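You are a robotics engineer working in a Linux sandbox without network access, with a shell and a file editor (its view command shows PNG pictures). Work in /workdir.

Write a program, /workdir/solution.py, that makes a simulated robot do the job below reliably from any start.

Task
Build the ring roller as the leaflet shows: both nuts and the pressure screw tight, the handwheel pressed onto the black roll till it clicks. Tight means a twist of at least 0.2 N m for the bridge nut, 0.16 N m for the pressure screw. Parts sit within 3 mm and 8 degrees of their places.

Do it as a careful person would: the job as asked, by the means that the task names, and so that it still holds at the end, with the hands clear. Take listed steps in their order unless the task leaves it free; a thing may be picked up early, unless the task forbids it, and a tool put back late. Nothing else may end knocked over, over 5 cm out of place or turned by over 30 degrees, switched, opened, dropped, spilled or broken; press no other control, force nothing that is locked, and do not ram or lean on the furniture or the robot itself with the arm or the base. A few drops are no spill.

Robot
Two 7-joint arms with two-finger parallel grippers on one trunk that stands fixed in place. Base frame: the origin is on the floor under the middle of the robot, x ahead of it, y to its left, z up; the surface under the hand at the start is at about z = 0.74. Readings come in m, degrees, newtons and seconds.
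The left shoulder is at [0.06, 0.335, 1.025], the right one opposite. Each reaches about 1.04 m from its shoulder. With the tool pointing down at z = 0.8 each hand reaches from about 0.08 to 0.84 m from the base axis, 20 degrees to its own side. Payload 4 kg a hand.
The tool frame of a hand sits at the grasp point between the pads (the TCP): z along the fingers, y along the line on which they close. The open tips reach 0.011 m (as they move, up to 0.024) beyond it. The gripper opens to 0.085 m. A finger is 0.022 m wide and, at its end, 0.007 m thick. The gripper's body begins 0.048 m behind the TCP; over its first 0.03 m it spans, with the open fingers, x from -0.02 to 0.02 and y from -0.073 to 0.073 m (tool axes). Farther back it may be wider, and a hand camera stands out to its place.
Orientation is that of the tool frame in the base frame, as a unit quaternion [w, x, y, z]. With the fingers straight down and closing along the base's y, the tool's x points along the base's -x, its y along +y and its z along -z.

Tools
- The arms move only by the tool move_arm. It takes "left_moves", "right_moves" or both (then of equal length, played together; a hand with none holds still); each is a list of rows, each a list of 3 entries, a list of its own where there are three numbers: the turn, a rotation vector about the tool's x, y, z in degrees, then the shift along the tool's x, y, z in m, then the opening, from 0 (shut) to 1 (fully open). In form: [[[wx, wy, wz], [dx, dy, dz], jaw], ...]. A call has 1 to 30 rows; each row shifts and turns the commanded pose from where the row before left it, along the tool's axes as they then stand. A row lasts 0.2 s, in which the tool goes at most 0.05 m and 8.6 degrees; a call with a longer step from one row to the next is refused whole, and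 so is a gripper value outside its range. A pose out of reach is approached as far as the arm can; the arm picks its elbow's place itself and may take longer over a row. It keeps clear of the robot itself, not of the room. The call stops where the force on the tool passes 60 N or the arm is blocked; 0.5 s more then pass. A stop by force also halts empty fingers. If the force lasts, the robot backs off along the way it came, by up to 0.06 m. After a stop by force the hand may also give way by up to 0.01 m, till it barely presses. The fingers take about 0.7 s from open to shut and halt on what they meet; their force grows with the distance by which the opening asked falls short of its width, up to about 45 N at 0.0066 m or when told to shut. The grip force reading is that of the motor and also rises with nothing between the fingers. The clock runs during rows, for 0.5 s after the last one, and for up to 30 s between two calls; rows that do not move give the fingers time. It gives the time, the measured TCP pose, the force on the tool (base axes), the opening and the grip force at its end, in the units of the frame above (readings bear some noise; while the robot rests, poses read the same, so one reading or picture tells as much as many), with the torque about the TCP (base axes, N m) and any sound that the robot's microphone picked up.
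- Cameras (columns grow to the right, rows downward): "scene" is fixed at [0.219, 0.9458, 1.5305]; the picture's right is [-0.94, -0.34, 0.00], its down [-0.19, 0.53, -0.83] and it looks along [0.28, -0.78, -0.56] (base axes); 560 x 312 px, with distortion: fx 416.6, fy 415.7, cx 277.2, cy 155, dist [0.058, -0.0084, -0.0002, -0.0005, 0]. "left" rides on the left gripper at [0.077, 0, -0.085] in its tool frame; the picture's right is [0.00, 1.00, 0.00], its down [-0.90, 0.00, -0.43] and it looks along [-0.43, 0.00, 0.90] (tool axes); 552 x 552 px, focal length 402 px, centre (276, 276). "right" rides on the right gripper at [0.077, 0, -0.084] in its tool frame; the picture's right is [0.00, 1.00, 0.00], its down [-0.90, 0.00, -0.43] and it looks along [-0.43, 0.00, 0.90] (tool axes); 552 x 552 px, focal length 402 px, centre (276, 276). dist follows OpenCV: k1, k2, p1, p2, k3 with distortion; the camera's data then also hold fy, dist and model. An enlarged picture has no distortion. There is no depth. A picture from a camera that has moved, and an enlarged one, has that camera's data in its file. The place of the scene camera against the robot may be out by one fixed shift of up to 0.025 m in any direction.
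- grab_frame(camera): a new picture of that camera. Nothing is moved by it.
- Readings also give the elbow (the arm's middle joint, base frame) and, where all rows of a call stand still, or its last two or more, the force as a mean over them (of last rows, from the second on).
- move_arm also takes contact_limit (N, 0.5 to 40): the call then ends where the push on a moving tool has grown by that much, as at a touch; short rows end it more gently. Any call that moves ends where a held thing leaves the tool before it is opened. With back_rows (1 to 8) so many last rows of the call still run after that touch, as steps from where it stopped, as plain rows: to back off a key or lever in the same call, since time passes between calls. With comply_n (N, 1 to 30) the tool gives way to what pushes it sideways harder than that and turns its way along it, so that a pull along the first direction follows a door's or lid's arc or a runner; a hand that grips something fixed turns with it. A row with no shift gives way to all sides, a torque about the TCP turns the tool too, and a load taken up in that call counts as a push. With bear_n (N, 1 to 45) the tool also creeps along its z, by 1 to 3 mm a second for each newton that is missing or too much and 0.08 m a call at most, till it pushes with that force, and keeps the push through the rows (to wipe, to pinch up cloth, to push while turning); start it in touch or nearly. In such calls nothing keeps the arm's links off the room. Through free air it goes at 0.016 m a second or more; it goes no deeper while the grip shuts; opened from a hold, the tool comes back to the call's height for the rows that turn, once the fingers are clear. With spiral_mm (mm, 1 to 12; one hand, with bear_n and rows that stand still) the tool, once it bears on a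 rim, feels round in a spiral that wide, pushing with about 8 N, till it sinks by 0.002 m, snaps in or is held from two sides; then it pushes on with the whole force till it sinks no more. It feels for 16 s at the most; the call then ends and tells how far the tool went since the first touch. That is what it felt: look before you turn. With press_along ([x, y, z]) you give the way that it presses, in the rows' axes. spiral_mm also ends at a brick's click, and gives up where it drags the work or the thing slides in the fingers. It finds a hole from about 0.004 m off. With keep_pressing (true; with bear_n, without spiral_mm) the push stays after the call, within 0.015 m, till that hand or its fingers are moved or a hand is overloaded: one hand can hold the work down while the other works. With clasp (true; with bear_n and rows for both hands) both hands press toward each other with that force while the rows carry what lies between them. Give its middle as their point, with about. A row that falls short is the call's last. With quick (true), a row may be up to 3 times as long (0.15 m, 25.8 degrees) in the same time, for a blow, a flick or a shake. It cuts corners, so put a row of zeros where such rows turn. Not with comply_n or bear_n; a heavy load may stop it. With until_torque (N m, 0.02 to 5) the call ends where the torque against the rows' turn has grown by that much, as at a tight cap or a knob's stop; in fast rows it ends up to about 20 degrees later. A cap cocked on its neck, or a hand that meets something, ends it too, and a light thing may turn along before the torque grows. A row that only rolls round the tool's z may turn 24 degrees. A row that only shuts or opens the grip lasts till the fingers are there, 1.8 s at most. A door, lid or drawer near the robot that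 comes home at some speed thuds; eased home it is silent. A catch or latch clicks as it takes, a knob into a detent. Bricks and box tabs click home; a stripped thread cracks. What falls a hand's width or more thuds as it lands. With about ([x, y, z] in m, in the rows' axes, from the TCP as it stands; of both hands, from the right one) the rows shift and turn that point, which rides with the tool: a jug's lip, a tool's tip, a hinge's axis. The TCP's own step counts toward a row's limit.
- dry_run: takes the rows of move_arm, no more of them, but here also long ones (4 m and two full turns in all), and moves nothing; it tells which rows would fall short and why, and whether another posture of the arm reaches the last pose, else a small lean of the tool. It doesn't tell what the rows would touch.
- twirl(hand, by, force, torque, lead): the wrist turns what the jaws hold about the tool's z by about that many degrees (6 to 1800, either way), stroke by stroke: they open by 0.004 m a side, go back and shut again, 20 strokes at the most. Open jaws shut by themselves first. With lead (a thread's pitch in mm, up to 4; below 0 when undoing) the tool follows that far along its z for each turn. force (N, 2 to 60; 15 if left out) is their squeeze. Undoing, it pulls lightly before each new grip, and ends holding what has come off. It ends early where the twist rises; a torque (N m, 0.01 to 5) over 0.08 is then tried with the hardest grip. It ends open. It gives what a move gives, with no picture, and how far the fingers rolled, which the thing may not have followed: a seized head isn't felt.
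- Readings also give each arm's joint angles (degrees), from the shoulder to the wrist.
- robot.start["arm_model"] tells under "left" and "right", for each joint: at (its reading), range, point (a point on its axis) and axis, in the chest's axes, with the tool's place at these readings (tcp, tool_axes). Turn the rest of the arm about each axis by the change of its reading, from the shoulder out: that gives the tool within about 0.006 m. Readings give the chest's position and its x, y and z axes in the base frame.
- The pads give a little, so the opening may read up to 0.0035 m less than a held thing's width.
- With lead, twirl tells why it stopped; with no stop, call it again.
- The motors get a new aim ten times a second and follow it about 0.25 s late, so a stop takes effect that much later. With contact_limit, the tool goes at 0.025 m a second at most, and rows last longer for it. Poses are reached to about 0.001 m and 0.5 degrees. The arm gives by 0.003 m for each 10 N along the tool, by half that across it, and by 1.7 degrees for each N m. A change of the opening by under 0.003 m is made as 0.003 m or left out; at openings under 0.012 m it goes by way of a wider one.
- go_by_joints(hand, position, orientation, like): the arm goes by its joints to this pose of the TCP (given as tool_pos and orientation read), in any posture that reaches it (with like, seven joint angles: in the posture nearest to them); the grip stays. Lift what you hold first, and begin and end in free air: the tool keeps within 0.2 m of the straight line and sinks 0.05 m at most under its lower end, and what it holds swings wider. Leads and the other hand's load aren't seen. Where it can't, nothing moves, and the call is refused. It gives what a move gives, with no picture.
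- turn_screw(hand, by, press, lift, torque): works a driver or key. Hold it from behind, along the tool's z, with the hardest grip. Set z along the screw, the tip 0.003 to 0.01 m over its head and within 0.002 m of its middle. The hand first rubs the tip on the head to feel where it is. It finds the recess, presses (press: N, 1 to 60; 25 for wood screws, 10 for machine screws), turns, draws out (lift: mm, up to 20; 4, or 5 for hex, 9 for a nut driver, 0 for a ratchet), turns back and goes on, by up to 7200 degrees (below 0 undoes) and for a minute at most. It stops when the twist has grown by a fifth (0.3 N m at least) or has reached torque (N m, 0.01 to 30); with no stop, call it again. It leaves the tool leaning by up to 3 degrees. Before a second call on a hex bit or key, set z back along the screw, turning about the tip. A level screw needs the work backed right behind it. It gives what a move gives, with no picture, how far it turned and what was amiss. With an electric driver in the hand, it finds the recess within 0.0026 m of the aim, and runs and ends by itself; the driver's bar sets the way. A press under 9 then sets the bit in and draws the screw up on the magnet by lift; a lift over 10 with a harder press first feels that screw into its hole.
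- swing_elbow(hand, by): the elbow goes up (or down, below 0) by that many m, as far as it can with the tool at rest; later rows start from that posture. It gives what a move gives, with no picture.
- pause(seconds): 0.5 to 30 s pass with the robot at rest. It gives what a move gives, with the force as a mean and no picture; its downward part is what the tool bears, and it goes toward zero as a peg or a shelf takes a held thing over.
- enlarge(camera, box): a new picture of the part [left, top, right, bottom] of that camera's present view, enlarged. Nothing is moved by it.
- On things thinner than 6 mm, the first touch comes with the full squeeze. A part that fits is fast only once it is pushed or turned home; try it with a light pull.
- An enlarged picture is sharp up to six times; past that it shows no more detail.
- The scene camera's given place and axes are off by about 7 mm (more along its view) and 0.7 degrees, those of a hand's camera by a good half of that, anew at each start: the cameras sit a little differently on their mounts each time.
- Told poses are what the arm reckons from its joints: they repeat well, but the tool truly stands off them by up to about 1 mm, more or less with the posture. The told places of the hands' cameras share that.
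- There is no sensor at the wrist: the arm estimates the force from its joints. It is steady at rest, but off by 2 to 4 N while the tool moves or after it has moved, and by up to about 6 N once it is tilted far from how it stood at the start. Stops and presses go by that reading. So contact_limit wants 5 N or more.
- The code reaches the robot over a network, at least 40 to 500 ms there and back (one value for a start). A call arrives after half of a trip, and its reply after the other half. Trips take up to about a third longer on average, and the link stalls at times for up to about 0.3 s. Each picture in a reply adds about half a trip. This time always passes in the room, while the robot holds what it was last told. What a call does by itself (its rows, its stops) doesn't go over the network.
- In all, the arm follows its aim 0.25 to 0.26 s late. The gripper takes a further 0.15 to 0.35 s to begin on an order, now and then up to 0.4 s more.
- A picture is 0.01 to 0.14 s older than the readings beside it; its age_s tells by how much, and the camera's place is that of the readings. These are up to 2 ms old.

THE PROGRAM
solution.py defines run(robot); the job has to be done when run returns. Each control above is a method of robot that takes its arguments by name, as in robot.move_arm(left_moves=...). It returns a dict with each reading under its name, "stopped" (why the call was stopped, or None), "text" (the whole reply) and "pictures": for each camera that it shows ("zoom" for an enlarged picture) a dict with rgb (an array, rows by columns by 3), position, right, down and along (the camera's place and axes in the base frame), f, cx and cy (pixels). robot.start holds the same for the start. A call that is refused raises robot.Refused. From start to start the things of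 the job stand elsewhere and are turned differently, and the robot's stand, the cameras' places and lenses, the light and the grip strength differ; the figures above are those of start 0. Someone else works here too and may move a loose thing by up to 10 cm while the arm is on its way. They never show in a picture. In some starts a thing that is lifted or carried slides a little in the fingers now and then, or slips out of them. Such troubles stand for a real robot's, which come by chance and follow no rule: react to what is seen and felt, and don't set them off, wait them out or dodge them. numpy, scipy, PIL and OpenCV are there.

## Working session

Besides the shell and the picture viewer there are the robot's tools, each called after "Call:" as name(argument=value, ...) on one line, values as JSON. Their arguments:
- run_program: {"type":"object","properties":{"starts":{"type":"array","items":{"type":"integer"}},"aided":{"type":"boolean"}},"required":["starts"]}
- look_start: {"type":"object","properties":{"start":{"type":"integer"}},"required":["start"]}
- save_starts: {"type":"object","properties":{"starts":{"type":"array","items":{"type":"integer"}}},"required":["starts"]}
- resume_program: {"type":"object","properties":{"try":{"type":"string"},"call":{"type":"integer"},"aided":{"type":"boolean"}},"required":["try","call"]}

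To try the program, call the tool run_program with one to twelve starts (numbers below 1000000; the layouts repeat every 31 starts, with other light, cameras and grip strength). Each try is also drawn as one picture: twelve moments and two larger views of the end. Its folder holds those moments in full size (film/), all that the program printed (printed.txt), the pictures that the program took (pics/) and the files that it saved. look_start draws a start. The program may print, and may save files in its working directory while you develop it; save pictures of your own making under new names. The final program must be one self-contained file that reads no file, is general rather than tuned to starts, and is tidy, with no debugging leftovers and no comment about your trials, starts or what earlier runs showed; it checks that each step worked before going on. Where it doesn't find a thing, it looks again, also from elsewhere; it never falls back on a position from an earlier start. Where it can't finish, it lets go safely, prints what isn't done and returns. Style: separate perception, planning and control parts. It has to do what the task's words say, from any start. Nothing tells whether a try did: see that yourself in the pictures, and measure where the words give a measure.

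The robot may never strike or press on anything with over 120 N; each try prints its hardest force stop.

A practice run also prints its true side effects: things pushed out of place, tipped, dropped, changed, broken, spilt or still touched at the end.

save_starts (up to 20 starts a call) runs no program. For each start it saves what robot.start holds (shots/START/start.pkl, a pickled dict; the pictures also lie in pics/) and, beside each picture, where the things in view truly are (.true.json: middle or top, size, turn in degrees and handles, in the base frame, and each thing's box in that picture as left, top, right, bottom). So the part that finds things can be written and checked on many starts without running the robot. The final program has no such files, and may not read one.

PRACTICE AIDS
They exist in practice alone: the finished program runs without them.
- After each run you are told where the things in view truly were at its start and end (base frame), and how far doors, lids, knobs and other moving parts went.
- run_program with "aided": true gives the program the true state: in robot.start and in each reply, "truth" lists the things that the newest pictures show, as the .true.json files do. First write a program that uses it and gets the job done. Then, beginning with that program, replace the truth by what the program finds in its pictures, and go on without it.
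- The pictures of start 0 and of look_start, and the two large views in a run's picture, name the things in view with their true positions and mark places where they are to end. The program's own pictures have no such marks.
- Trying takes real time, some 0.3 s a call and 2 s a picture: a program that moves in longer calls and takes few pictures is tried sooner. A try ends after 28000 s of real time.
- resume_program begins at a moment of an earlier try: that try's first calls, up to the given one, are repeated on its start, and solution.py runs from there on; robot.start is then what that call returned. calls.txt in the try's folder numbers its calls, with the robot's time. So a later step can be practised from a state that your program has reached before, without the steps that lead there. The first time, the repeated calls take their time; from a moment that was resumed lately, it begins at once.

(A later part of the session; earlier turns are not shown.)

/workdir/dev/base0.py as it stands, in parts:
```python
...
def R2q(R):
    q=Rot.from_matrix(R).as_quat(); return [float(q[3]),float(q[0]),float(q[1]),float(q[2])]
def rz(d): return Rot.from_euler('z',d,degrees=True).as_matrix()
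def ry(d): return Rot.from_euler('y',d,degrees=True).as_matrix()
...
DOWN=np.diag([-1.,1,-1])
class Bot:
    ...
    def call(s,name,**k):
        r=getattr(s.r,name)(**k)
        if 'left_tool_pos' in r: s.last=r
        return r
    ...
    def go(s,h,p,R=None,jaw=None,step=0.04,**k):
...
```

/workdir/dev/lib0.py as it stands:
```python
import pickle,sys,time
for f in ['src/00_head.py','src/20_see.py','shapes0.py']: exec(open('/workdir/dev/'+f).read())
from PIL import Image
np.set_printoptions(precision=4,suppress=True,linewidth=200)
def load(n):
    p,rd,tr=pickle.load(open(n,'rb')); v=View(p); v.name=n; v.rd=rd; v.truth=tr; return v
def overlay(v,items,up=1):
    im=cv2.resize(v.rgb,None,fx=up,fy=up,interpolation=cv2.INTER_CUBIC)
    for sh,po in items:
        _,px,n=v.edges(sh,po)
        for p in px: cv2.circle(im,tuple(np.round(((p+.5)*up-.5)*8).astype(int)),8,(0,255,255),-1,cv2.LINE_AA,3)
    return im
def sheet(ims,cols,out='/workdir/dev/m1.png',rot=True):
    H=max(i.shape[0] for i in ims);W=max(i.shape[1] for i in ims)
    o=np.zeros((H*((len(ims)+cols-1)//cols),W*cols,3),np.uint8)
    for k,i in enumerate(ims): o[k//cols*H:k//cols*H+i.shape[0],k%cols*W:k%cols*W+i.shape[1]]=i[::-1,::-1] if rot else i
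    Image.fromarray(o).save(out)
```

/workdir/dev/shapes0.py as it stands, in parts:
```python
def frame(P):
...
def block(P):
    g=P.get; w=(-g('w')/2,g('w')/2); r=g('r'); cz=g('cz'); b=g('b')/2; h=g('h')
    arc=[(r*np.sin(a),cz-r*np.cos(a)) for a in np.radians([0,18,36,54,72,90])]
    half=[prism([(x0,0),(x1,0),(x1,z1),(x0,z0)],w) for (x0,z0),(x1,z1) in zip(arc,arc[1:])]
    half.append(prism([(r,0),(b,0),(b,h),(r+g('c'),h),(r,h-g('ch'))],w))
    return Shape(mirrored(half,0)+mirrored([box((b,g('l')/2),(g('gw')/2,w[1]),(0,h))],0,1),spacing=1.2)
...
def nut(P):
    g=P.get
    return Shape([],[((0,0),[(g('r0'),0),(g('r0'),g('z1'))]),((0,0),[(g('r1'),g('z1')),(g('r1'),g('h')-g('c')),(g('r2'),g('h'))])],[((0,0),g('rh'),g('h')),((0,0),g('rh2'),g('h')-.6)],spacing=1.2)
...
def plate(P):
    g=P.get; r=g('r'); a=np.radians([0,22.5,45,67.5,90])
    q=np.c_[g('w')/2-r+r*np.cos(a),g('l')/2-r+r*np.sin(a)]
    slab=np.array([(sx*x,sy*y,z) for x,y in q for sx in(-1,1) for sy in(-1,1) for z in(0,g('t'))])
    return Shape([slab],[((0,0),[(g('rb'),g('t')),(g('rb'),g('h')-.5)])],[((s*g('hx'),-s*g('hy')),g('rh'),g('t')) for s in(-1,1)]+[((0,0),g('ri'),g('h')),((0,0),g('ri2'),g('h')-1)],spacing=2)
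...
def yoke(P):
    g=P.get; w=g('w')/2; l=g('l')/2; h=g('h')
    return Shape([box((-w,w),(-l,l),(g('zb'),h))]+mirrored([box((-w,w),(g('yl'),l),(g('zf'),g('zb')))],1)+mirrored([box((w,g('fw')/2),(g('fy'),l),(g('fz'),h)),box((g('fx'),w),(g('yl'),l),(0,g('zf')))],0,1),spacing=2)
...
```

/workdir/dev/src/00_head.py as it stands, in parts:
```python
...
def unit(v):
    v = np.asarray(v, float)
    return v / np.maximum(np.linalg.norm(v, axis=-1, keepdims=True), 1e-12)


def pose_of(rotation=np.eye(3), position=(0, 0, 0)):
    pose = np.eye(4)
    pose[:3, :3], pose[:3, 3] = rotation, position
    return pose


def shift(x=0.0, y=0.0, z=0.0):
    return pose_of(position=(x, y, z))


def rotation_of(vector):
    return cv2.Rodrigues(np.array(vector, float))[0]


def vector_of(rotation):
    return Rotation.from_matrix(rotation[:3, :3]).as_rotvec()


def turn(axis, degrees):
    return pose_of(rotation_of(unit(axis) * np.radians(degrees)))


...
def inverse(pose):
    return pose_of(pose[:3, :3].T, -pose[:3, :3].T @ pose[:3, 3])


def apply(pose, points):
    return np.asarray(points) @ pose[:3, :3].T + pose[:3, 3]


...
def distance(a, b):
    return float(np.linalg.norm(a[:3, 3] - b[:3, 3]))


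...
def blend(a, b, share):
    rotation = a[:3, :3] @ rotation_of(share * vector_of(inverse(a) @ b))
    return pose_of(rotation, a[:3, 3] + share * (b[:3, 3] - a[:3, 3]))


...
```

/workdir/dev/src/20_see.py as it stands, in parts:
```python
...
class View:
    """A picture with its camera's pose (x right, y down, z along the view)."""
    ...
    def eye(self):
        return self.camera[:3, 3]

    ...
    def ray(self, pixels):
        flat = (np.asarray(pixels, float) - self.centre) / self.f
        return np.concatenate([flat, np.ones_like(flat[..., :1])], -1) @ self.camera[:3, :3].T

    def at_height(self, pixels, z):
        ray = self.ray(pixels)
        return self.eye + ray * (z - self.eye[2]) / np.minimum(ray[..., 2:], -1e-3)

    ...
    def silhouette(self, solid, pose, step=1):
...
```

View /workdir/dev/m1.png

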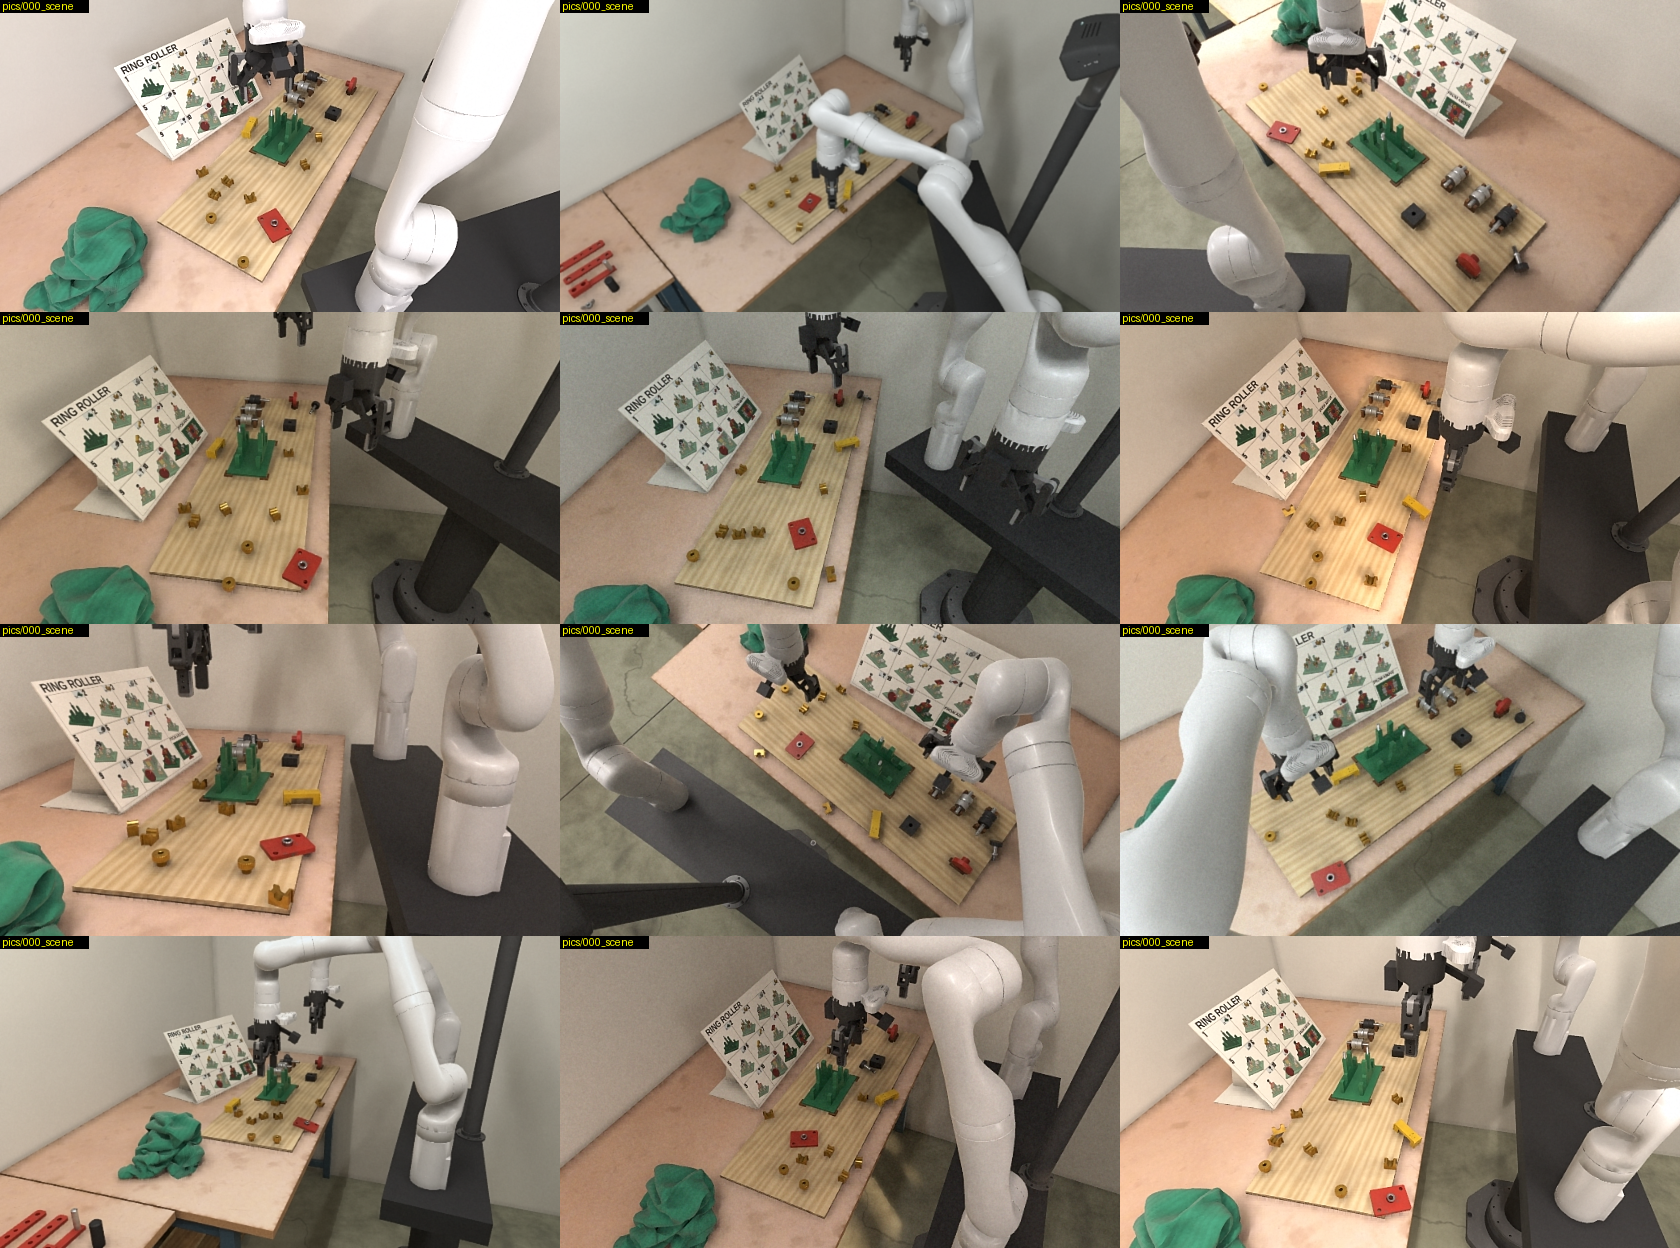

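```bash
cd /workdir; cat >> dev/lib0.py <<'E'
import json
def true_frame(s):
    th={}
    for c in ['scene','left','right']:
        for t in json.load(open(f'/workdir/shots/{s%31}/pics/000_{c}.true.json'))['things']: th[(t['name'],tuple(t['centre']))]=t
    st=[t for t in th.values() if t['name'] in('screw stand','handwheel','roller frame')]
    off={'screw stand':(0.194,-0.097),'handwheel':(0.370,-0.089),'roller frame':(0,0)}
    t=sorted(st,key=lambda t:t['name']!='roller frame')[0]
    return shift(*t['centre'][:2],.75)@turn(Z,t['yaw'])@shift(*-np.array(off[t['name']]))
def rectify(pic,F,x=(-.9,.9),y=(-.45,.6),z=-.01,res=.0022,grid=.1):
    v=View(pic) if isinstance(pic,dict) else pic
    xs=np.arange(x[0],x[1],res); ys=np.arange(y[1],y[0],-res)
    g=np.stack(list(np.meshgrid(xs,ys))+[np.full((len(ys),len(xs)),z)],-1)
    lo=apply(inverse(v.camera)@F,g); n=lo[...,:2]/np.maximum(lo[...,2:],.01)
    if isinstance(pic,dict) and 'dist' in pic:
        r2=np.minimum((n**2).sum(-1,keepdims=True),2); n=n*(1+pic['dist'][0]*r2+pic['dist'][1]*r2*r2)
    im=cv2.remap(v.rgb,(n*v.f+v.centre).astype(np.float32),None,cv2.INTER_LINEAR)
    for a in np.arange(np.ceil(x[0]/grid)*grid,x[1],grid):
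        c=int(round((a-x[0])/res)); im[::4,min(c,len(xs)-1)]=(0,0,255); cv2.putText(im,f'{a:.2f}',(c,10),0,.33,(255,0,0))
    for a in np.arange(np.ceil(y[0]/grid)*grid,y[1],grid):
        r=int(round((y[1]-a)/res)); im[min(r,len(ys)-1),::4]=(0,0,255); cv2.putText(im,f'{a:.2f}',(0,r),0,.33,(255,0,0))
    return im
E
cat > dev/t4.py <<'E'
exec(open('/workdir/dev/lib0.py').read())
ims=[]
for s in [2,23,27,14,9,3]:
    d=pickle.load(open(f'/workdir/shots/{s}/start.pkl','rb'))
    ims.append(rectify(d['pictures']['scene'],true_frame(s)))
sheet(ims,2,rot=False)
R5='/workdir/runs/005_start0/'
calR=pickle.load(open('/workdir/dev/cal0_right.pkl','rb'))
F=true_frame(0)
v=load('/workdir/runs/003_start0/leaf.pkl'); v.camera=v.told@calR
print('leaflet foot',apply(inverse(F),v.at_height([[93,135],[464,142]],.74)))
for px in ([91,403],[460,402]):
    r=inverse(F)[:3,:3]@v.ray(px); e=apply(inverse(F),v.eye)
    for xx in(.165,-.165): print('top',e+r*(xx-e[0])/r[0])
v=load(R5+'rside_f.pkl'); v.camera=v.told@calR
print('board',apply(inverse(F),v.at_height(551-np.array([[404,167],[461,513],[100,166],[100,516]]),.75)))
v=load('/workdir/runs/006_start0/drv_b.pkl'); v.camera=v.told@calR
print('cradle foot',apply(inverse(F),v.at_height(551-np.array([[130,945-552],[391,945-552]]),.75)))
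for z in(.772,.774,.776,.778): print('cradle top',z,apply(inverse(F),v.at_height(551-np.array([[123,758-552],[401,758-552],[127,719-552]]),z)).ravel())
v=load('/workdir/runs/006_start0/drv_a.pkl'); v.camera=v.told@calR
print('back cradle top',apply(inverse(F),v.at_height(551-np.array([[1311-1104,95],[1446-1104,95]]),.776)))
v=load(R5+'whl_top.pkl'); v.camera=v.told@calR
print('wheel cradle',apply(inverse(F),v.at_height(551-np.array([[146,795-552],[367,930-552]]),.762)))
v=load('/workdir/runs/006_start0/whl_back.pkl'); v.camera=v.told@calR
print('wheel cradle foot',apply(inverse(F),v.at_height(551-np.array([[1488-1104,1023-552],[1553-1104,1011-552]]),.75)))
for z in (.758,.76,.762,.764):print('wheel cradle top',z,apply(inverse(F),v.at_height(551-np.array([[1492-1104,975-552],[1559-1104,972-552]]),z)).ravel())
v=load(R5+'fr_top.pkl'); v.camera=v.told@calR
print('stops',apply(inverse(F),v.at_height(551-np.array([[401,100],[460,100],[460,155]]),.755)))
E
python3 dev/t4.py
```

```text
leaflet foot [[ 0.2195  0.2001 -0.01  ]
 [-0.2075  0.2148 -0.01  ]]
top [0.165  0.2222 0.2828]
top [-0.165  -0.5053  0.4458]
top [ 0.165  -0.4601  0.4344]
top [-0.165   0.2861  0.27  ]
board [[ 0.4303  0.1312  0.    ]
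 [ 0.4295 -0.1858  0.    ]
 [ 0.1087  0.1326  0.    ]
 [ 0.1659 -0.1872  0.    ]]
cradle foot [[0.3389 0.0209 0.    ]
 [0.3709 0.0209 0.    ]]
cradle top 0.772 [0.3384 0.0283 0.022  0.3718 0.0284 0.022  0.3382 0.0386 0.022 ]
cradle top 0.774 [0.3387 0.0246 0.024  0.3714 0.0247 0.024  0.3385 0.0347 0.024 ]
cradle top 0.776 [0.339  0.0209 0.026  0.3711 0.021  0.026  0.3388 0.0308 0.026 ]
cradle top 0.778 [0.3393 0.0172 0.028  0.3708 0.0173 0.028  0.3391 0.0269 0.028 ]
back cradle top [[0.3393 0.0952 0.026 ]
 [0.3716 0.095  0.026 ]]
wheel cradle [[ 0.3475 -0.0854  0.012 ]
 [ 0.3916 -0.1124  0.012 ]]
wheel cradle foot [[ 0.3468 -0.0855  0.    ]
 [ 0.3391 -0.0927  0.    ]]
wheel cradle top 0.758 [ 0.348  -0.0883  0.008   0.3394 -0.094   0.008 ]
wheel cradle top 0.76 [ 0.3474 -0.0868  0.01    0.3389 -0.0924  0.01  ]
wheel cradle top 0.762 [ 0.3467 -0.0852  0.012   0.3383 -0.0908  0.012 ]
wheel cradle top 0.764 [ 0.3461 -0.0837  0.014   0.3378 -0.0892  0.014 ]
stops [[0.0769 0.0644 0.005 ]
 [0.103  0.0643 0.005 ]
 [0.1026 0.0397 0.005 ]]
```

View /workdir/dev/m1.png

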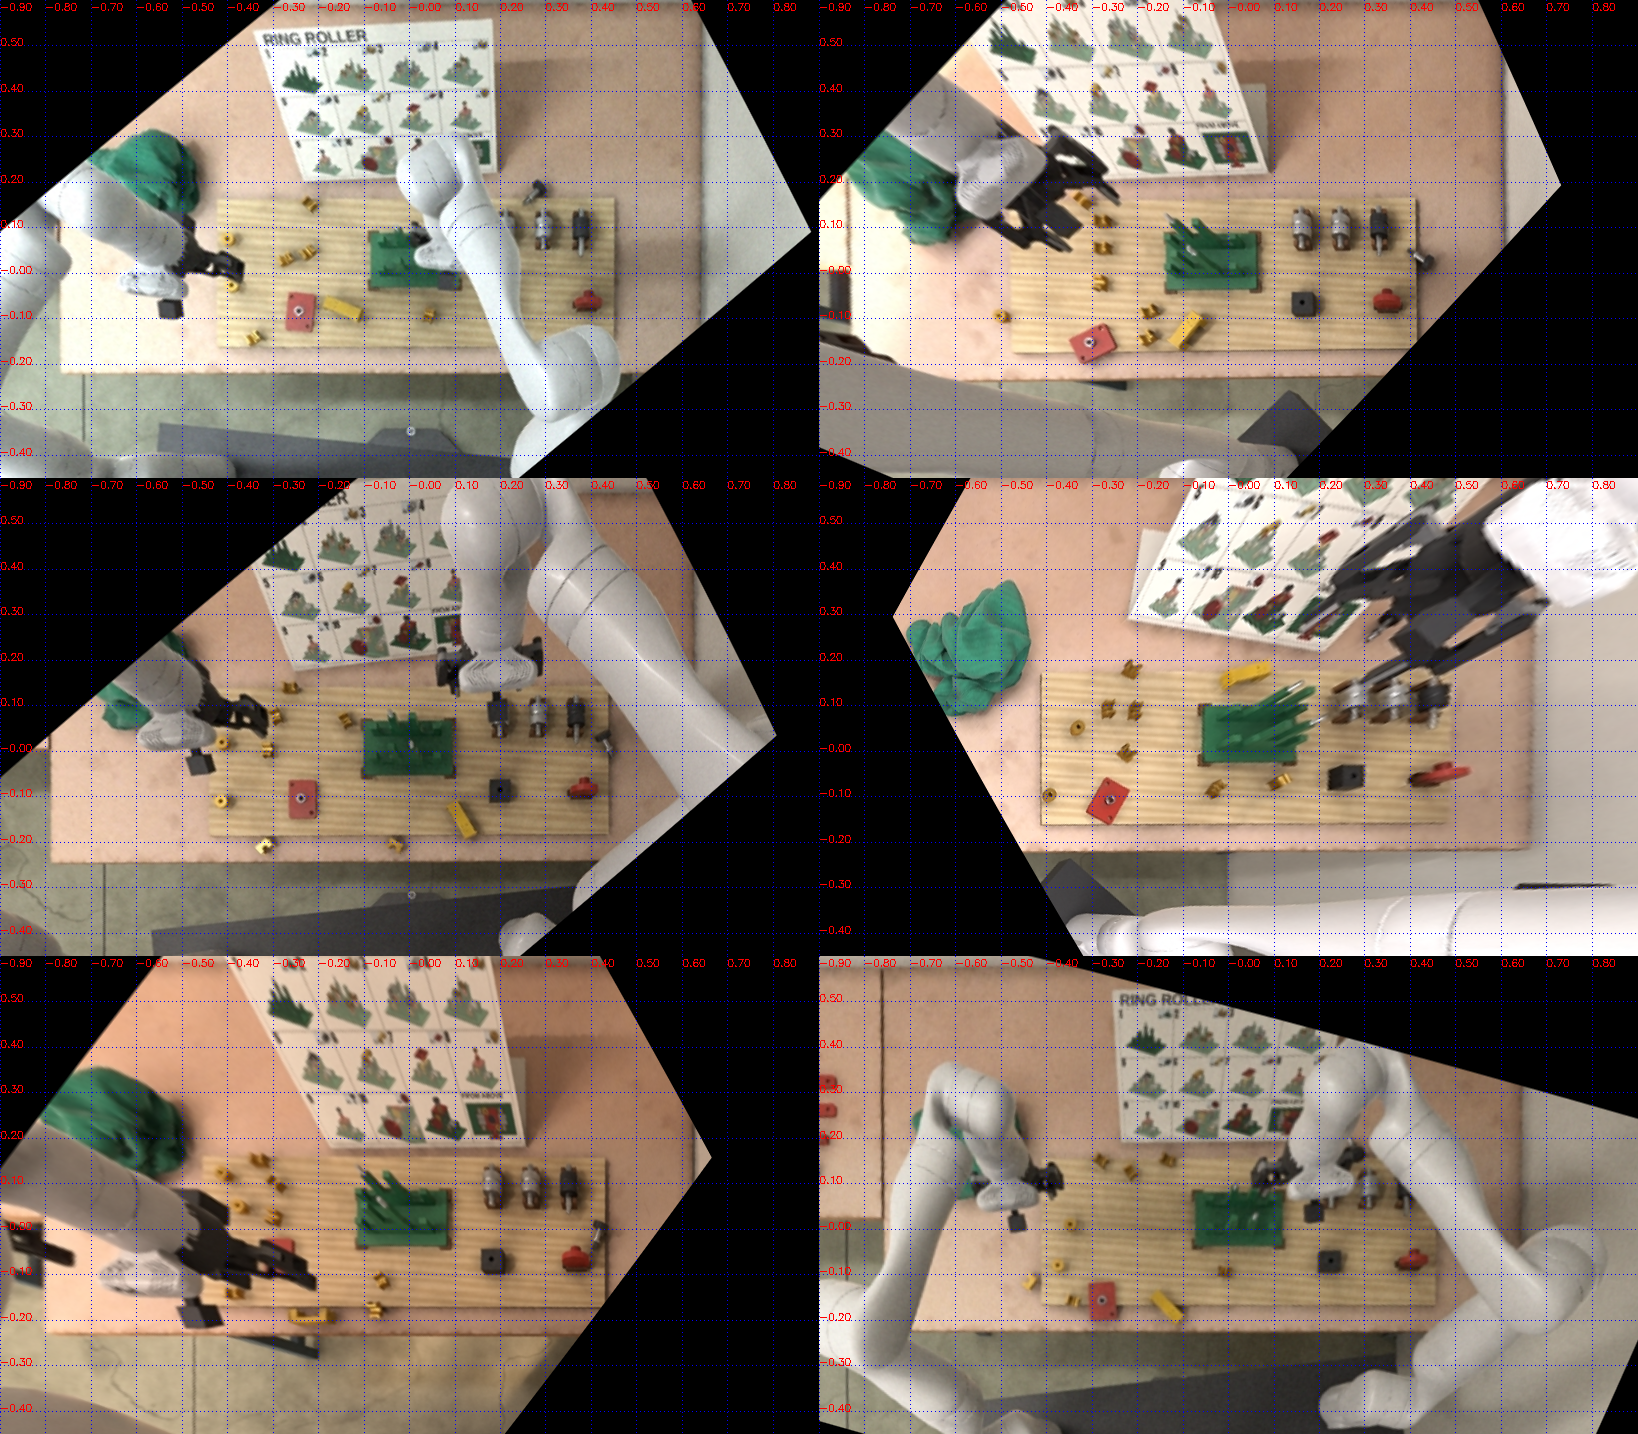

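```bash
cd /workdir
cat dev/base0.py > solution.py; cat >> solution.py <<'E'
import time
def run(robot):
    b=Bot(robot); log=[]
    rng=np.random.default_rng(1)
    T=time.time()
    def rec(tag,h):
        log.append((tag,h,dict((k,v) for k,v in b.last.items() if k!='pictures'))); print(tag,h,b.last[h+'_joint angles'],b.last[h+'_elbow'],'t',b.last['t'],'real',round(time.time()-T,1))
    rec('start','left')
    b.go('left',[0.3,0.45,1.05]); rec('cart','left')
    h='right'; rec('start',h)
    r=b.call('swing_elbow',hand=h,by=0.2); rec('swing',h); print(r['text'][-200:])
    for k in range(14):
        p=[rng.uniform(.35,.62),rng.uniform(-.5,0.05),rng.uniform(.97,1.03)]
        tilt=rng.uniform(0,40) if k>3 else 0; az=rng.uniform(-100,100)
        R=rz(az)@ry(-tilt)@rz(-az)@rz(rng.uniform(-110,30))@DOWN
        b.go(h,p,R); rec('cart',h)
    for like in ([0,30,0,90,0,60,90],[0,30,0,90,0,60,90],[10,30,-30,90,10,60,90]):
        r=b.call('go_by_joints',hand=h,position=[.5+rng.uniform(-.1,.1),-.3,1.0],orientation=R2q(DOWN),like=like); rec('joints',h)
    for k in range(3):
        b.call('grab_frame',camera=h); print('pic',time.time()-T)
    b.call('enlarge',camera=h,box=[100,100,300,300]); print('zoom',time.time()-T)
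    robot.dry_run(right_moves=[[[0,0,90],[0,0.1,0.1],1]]); print('dry',time.time()-T)
    b.call('pause',seconds=10); print('pause',time.time()-T)
    pickle.dump((log,robot.start['arm_model']),open('log.pkl','wb'))
E
```

```text
(no output)
```

Call:
run_program(starts=[0])

```text
start 0: the program ran to its end; ended at 71 s after 25 calls; force stops 0; side effects: none; picture: runs/007_start0/film.png
truly, at the start (base frame, m): bearing block middle [0.701, -0.031, 0.76], turned 165.0 degrees; bearing block middle [0.482, 0.045, 0.76], turned 115.0 degrees; bearing block middle [0.764, 0.094, 0.749], turned 109.0 degrees; bearing block middle [0.618, 0.092, 0.76], turned 11.0 degrees; bearing block middle [0.687, 0.132, 0.76], turned -90.0 degrees; bearing block middle [0.531, 0.065, 0.76], turned 121.0 degrees; idler roll middle [0.659, -0.352, 0.774], turned -90.0 degrees; idler roll middle [0.659, -0.432, 0.774], turned -90.0 degrees; drive roll middle [0.65, -0.512, 0.774], turned -90.0 degrees; pressure yoke middle [0.406, 0.027, 0.76], turned -112.0 degrees; bridge plate middle [0.434, 0.167, 0.758], turned 93.0 degrees; bridge nut middle [0.575, 0.262, 0.761], turned 17.0 degrees; bridge nut middle [0.526, 0.195, 0.761], turned -27.0 degrees; handwheel middle [0.51, -0.527, 0.779], turned -90.0 degrees; screw stand middle [0.504, -0.351, 0.763], turned -90.0 degrees; roller frame middle [0.6, -0.157, 0.813], turned -90.0 degrees
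truly, at the end (base frame, m): bearing block middle [0.701, -0.031, 0.76], turned 165.0 degrees; bearing block middle [0.482, 0.045, 0.76], turned 115.0 degrees; bearing block middle [0.764, 0.094, 0.749], turned 109.0 degrees; bearing block middle [0.618, 0.092, 0.76], turned 11.0 degrees; bearing block middle [0.687, 0.132, 0.76], turned -90.0 degrees; bearing block middle [0.531, 0.065, 0.76], turned 121.0 degrees; idler roll middle [0.659, -0.352, 0.774], turned -90.0 degrees; idler roll middle [0.659, -0.432, 0.774], turned -90.0 degrees; drive roll middle [0.65, -0.512, 0.774], turned -90.0 degrees; pressure yoke middle [0.406, 0.027, 0.76], turned -112.0 degrees; bridge plate middle [0.434, 0.167, 0.758], turned 93.0 degrees; bridge nut middle [0.575, 0.262, 0.761], turned 17.0 degrees; bridge nut middle [0.526, 0.195, 0.761], turned -27.0 degrees; pressure screw middle [0.729, -0.5, 0.758], turned -3.0 degrees; handwheel middle [0.51, -0.527, 0.779], turned -90.0 degrees; screw stand middle [0.504, -0.351, 0.763], turned -90.0 degrees
.9796] err [-0.5313 -1.4902  0.3609] [-0.2708  0.099  -0.0051] F [0.0, 0.3, -1.5] t 22.9 []
cart right [-50.6, 6.1, -45.8, 131.2, -17.6, 6.4, 109.4] [0.0798, -0.366, 1.444] t 22.9 real 27.7
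go right [ 0.5183 -0.0728  1.0068] err [-0.2422  0.9243 -1.5802] [ 0.0249 -0.0913 -0.1286] F [-1.6, 2.1, -0.6] t 26.6 []
cart right [37.2, 52.9, -19.0, 44.0, 38.6, 113.6, 97.7] [0.33, -0.1321, 1.28] t 26.6 real 31.7
go right [ 0.474  -0.4657  1.0085] err [-0.3207 -0.5923  1.0203] [ 0.0558  0.1755 -0.0529] F [-0.9, 1.1, -1.0] t 30.0 []
cart right [-70.3, 10.2, -37.1, 115.9, -33.9, 39.3, 164.6] [0.0769, -0.399, 1.4401] t 30.0 real 35.6
go right [ 0.5768 -0.2198  1.0007] err [-0.068   0.4773 -0.5533] [ 0.1002 -0.2345 -0.0495] F [0.3, 1.0, -0.3] t 33.5 []
cart right [11.1, 38.1, -32.7, 74.7, 47.6, 87.0, 135.9] [0.3129, -0.2869, 1.3582] t 33.5 real 39.4
go right [ 0.5345 -0.0671  0.9815] err [ 0.3125  0.0967 -0.397 ] [-0.2075  0.0607 -0.0228] F [-1.5, 2.0, -0.2] t 37.4 []
cart right [39.4, 40.9, -12.2, 68.5, 37.7, 85.6, 24.0] [0.276, -0.1599, 1.3441] t 37.4 real 43.8
go right [ 0.5809 -0.0263  1.0226] err [-0.1113  0.2941 -0.3922] [-0.014   0.0693  0.0563] F [0.2, 2.5, -1.2] t 39.7 []
cart right [33.5, 41.4, -14.4, 54.6, 28.5, 85.4, 24.1] [0.294, -0.182, 1.341] t 39.7 real 46.2
go right [ 0.5243 -0.104   1.0201] err [ 0.0554 -0.4502  0.8658] [0.0712 0.0638 0.0013] F [0.6, 0.3, 0.0] t 43.7 []
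cart right [11.6, 34.2, -38.3, 72.2, 31.7, 83.5, 109.6] [0.2901, -0.2899, 1.3751] t 43.7 real 51.4
go right [0.5674 0.03   0.979 ] err [0.2352 0.381  0.6685] [-0.0105 -0.1065  0.264 ] F [1.6, 0.7, -0.4] t 46.0 []
cart right [8.4, 42.5, -39.7, 68.9, 14.5, 61.4, 87.0] [0.3391, -0.2961, 1.3378] t 46.0 real 53.8
stopped stopped in row 14 (right hand): the arm was blocked (upper arm on something outside); the commanded pose is now the measured one
go right [ 0.5092 -0.4865  1.0104] err [ 3.2344 13.6301  1.6924] [ 0.2458 -0.4888  1.2872] F [1.5, 2.6, -1.1] t 49.9 []
cart right [-75.8, 71.1, -105.7, 85.3, 44.5, 81.9, 175.8] [0.1441, -0.7171, 1.1669] t 49.9 real 58.9
joints right [-31.6, 38.4, -63.7, 82.2, 34.3, 80.5, 147.1] [0.2741, -0.4721, 1.358] t 53.0 real 62.6
joints right [-38.6, 24.8, -61.1, 97.9, 23.1, 71.2, 152.1] [0.1891, -0.444, 1.409] t 54.8 real 64.6
joints right [-30.3, 42.7, -66.8, 77.8, 39.0, 84.0, 145.7] [0.2982, -0.479, 1.338] t 56.9 real 67.1
pic 68.04380559921265
pic 69.34028887748718
pic 70.50845313072205
zoom 71.91068887710571
dry 72.68072414398193
pause 84.49657797813416
```

```bash
cd /workdir
cat > dev/t5.py <<'E'
exec(open('/workdir/dev/lib0.py').read())
log,am=pickle.load(open('/workdir/runs/007_start0/log.pkl','rb'))
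class K:
    def __init__(s,m):
        s.at=np.radians(m['at']); s.p=np.array(m['point'])+[0,0,1.0248]; s.a=unit(m['axis']); s.T=pose_of(np.array(m['tool_axes']).T,np.array(m['tcp'])+[0,0,1.0248])
    def fk(s,q):
        M=np.eye(4);P=[];A=[]
        for i in range(7):
            P.append(apply(M,s.p[i]));A.append(M[:3,:3]@s.a[i])
            R=rotation_of(s.a[i]*(q[i]-s.at[i])); M=M@pose_of(R,s.p[i]-R@s.p[i])
        T=M@s.T;P=np.array(P);A=np.array(A)
        return T,np.r_[A.T,np.cross(A,T[:3,3]-P).T],P
k=K(am['right'])
def rp(d):
    q=d['right_orientation'];return pose_of(Rotation.from_quat(q[1:]+q[:1]).as_matrix(),d['right_tool_pos'])
prev=None
for tag,h,d in log:
    if h!='right':continue
    q=np.radians(d['right_joint angles']);T,J,P=k.fk(q)
    line=f"{tag:6s} {np.degrees(q).round(0)} fkerr {distance(T,rp(d))*1000:.1f} el {np.linalg.norm(P[3]-d['right_elbow'])*1000:.1f}"
    if tag=='cart':
        qq=np.radians(prev['right_joint angles']);A,B=rp(prev),rp(d)
        for s_ in np.linspace(0,1,61)[1:]:
            G=blend(A,B,s_)
            for it in range(2):
                T,J,P=k.fk(qq);e=np.r_[vector_of(G@inverse(T)),G[:3,3]-T[:3,3]]
                qq=qq+J.T@np.linalg.solve(J@J.T+1e-4*np.eye(6),e)
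        line+=f"  pinv diff {np.degrees(qq-q).round(0)} dt {d['t']-prev['t']:.1f}"
    print(line);prev=d
E
python3 dev/t5.py
```

```text
start  [-43.  37. -85.  90.  37.  86. 137.] fkerr 0.4 el 0.2
swing  [-19.  16. -32.  91.   9.  75. 165.] fkerr 0.3 el 0.5
cart   [38. 37. -2. 67.  1. 76. 73.] fkerr 0.8 el 0.7  pinv diff [ -8.   1. -16.  -1.  10.   1.  -7.] dt 2.7
cart   [40. 27.  8. 81. -4. 72. 42.] fkerr 0.4 el 0.4  pinv diff [-1. -0. -1.  0.  0. -0. -0.] dt 1.9
cart   [ 16.  30.   3.  77.  -2.  73. 100.] fkerr 0.7 el 0.6  pinv diff [-0.  0. -1.  0.  0. -0. -0.] dt 2.1
cart   [ -8.  18.   7.  94.  -2.  68. 122.] fkerr 0.2 el 0.7  pinv diff [ 1.  0.  2. -0. -1.  0.  1.] dt 2.8
cart   [-50.  48. -56.  75.  -1.  78. 175.] fkerr 0.2 el 0.5  pinv diff [ 19. -10.  41.   1. -27.   6.  21.] dt 3.8
cart   [-51.   6. -46. 131. -18.   6. 109.] fkerr 0.3 el 0.5  pinv diff [  6.  -1.   7.   0. -10.   0.  10.] dt 3.3
cart   [ 37.  53. -19.  44.  39. 114.  98.] fkerr 0.7 el 0.5  pinv diff [-2.  1. -7. -0.  4.  2. -2.] dt 3.7
cart   [-70.  10. -37. 116. -34.  39. 165.] fkerr 0.7 el 0.9  pinv diff [21. -2. 25.  1. -7.  3.  6.] dt 3.4
cart   [ 11.  38. -33.  75.  48.  87. 136.] fkerr 0.2 el 0.4  pinv diff [-0.  0. -0. -0. -0.  0.  0.] dt 3.5
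cart   [ 39.  41. -12.  68.  38.  86.  24.] fkerr 0.8 el 0.6  pinv diff [-0.  0. -1.  0.  0.  0. -0.] dt 3.9
cart   [ 34.  41. -14.  55.  29.  85.  24.] fkerr 0.2 el 0.5  pinv diff [-0. -0. -0.  0.  0. -0. -0.] dt 2.3
cart   [ 12.  34. -38.  72.  32.  84. 110.] fkerr 0.3 el 0.4  pinv diff [ 1. -0.  1.  0. -1. -0.  0.] dt 4.0
cart   [  8.  42. -40.  69.  15.  61.  87.] fkerr 0.5 el 0.4  pinv diff [-0.  0. -0. -0.  0.  0. -0.] dt 2.3
cart   [ -76.   71. -106.   85.   44.   82.  176.] fkerr 0.1 el 0.2  pinv diff [ -2. -17.  23.  -0. -24. -12.  20.] dt 3.9
joints [-32.  38. -64.  82.  34.  80. 147.] fkerr 0.3 el 0.1
joints [-39.  25. -61.  98.  23.  71. 152.] fkerr 0.7 el 0.6
joints [-30.  43. -67.  78.  39.  84. 146.] fkerr 0.8 el 0.8
```

```bash
cd /workdir
cat > dev/t6.py <<'E'
exec(open('/workdir/dev/lib0.py').read())
def chroma(rgb):
    L=np.log(cv2.GaussianBlur(rgb.astype(np.float32),(0,0),1.0)+8)
    return np.dstack([L[...,0]-L[...,1],L[...,1]-L[...,2],L.mean(2)])
sh={'bearing block':(block(block_P),.01),'bridge nut':(nut(nut_P),.011),'pressure yoke':(yoke(yoke_P),.014),'bridge plate':(plate(plate_P),.008)}
ims=[]
for s in range(31):
    d=pickle.load(open(f'/workdir/shots/{s}/start.pkl','rb'));F=true_frame(s)
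    for c in('left','right'):
        v=View(d['pictures'][c]);C=chroma(v.rgb)
        g=np.stack(np.meshgrid(np.arange(552),np.arange(552)),-1)
        L=apply(inverse(F),v.at_height(g,.75)); ok=(g[...,1]<330)
        wood=ok&(abs(L[...,0])<.42)&(L[...,1]>-.18)&(L[...,1]<.12)
        if wood.sum()<3000: print(s,c,'nowood');continue
        w=np.median(C[wood],0)
        out=f'{s} {c[0]} wood {w.round(2)} b99 {np.percentile((C[wood]-w)[:,1],[50,90]).round(2)}'
        tab=ok&(abs(L[...,0])<.42)&(L[...,1]>-.235)&(L[...,1]<-.2)
        if tab.sum()>500: out+=f' table {(np.median(C[tab],0)-w).round(2)}'
        fr=cv2.erode(v.silhouette(frame(frame_P),F).astype(np.uint8),np.ones((9,9)))>0
        if (fr&ok).sum()>500: out+=f' frame {(np.median(C[fr&ok],0)-w).round(2)}'
        done=set()
        for t in json.load(open(f'/workdir/shots/{s}/pics/000_{c}.true.json'))['things']:
            l,tp,r,b=t['box']
            if b>335 or tp<1 or l<1 or r>550 or t['name'] in done or t['name'] not in('bearing block','bridge plate','drive roll','idler roll','pressure yoke'):continue
            done.add(t['name']);cx,cy,hw,hh=(l+r)//2,(tp+b)//2,(r-l)//5,(b-tp)//5
            out+=f" {t['name'][-5:]} {(np.median(C[cy-hh:cy+hh,cx-hw:cx+hw].reshape(-1,3),0)-w).round(2)}"
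        if s%2==0: print(out)
        if (s,c) in[(2,'left'),(9,'left'),(6,'left'),(14,'left'),(20,'left'),(27,'left'),(26,'left'),(16,'left')]:
            ims+= [v.rgb[::-1,::-1], np.clip((C[...,1:2]-w[1])*400+60,0,255).astype(np.uint8).repeat(3,2)[::-1,::-1]]
sheet([cv2.resize(i,(414,414),interpolation=cv2.INTER_AREA) for i in ims],4,rot=False)
E
python3 dev/t6.py | sed 's/  */ /g'
```

```text
Traceback (most recent call last):
  File "/workdir/dev/t6.py", line 23, in <module>
    l,tp,r,b=t['box']
             ~^^^^^^^
KeyError: 'box'
```

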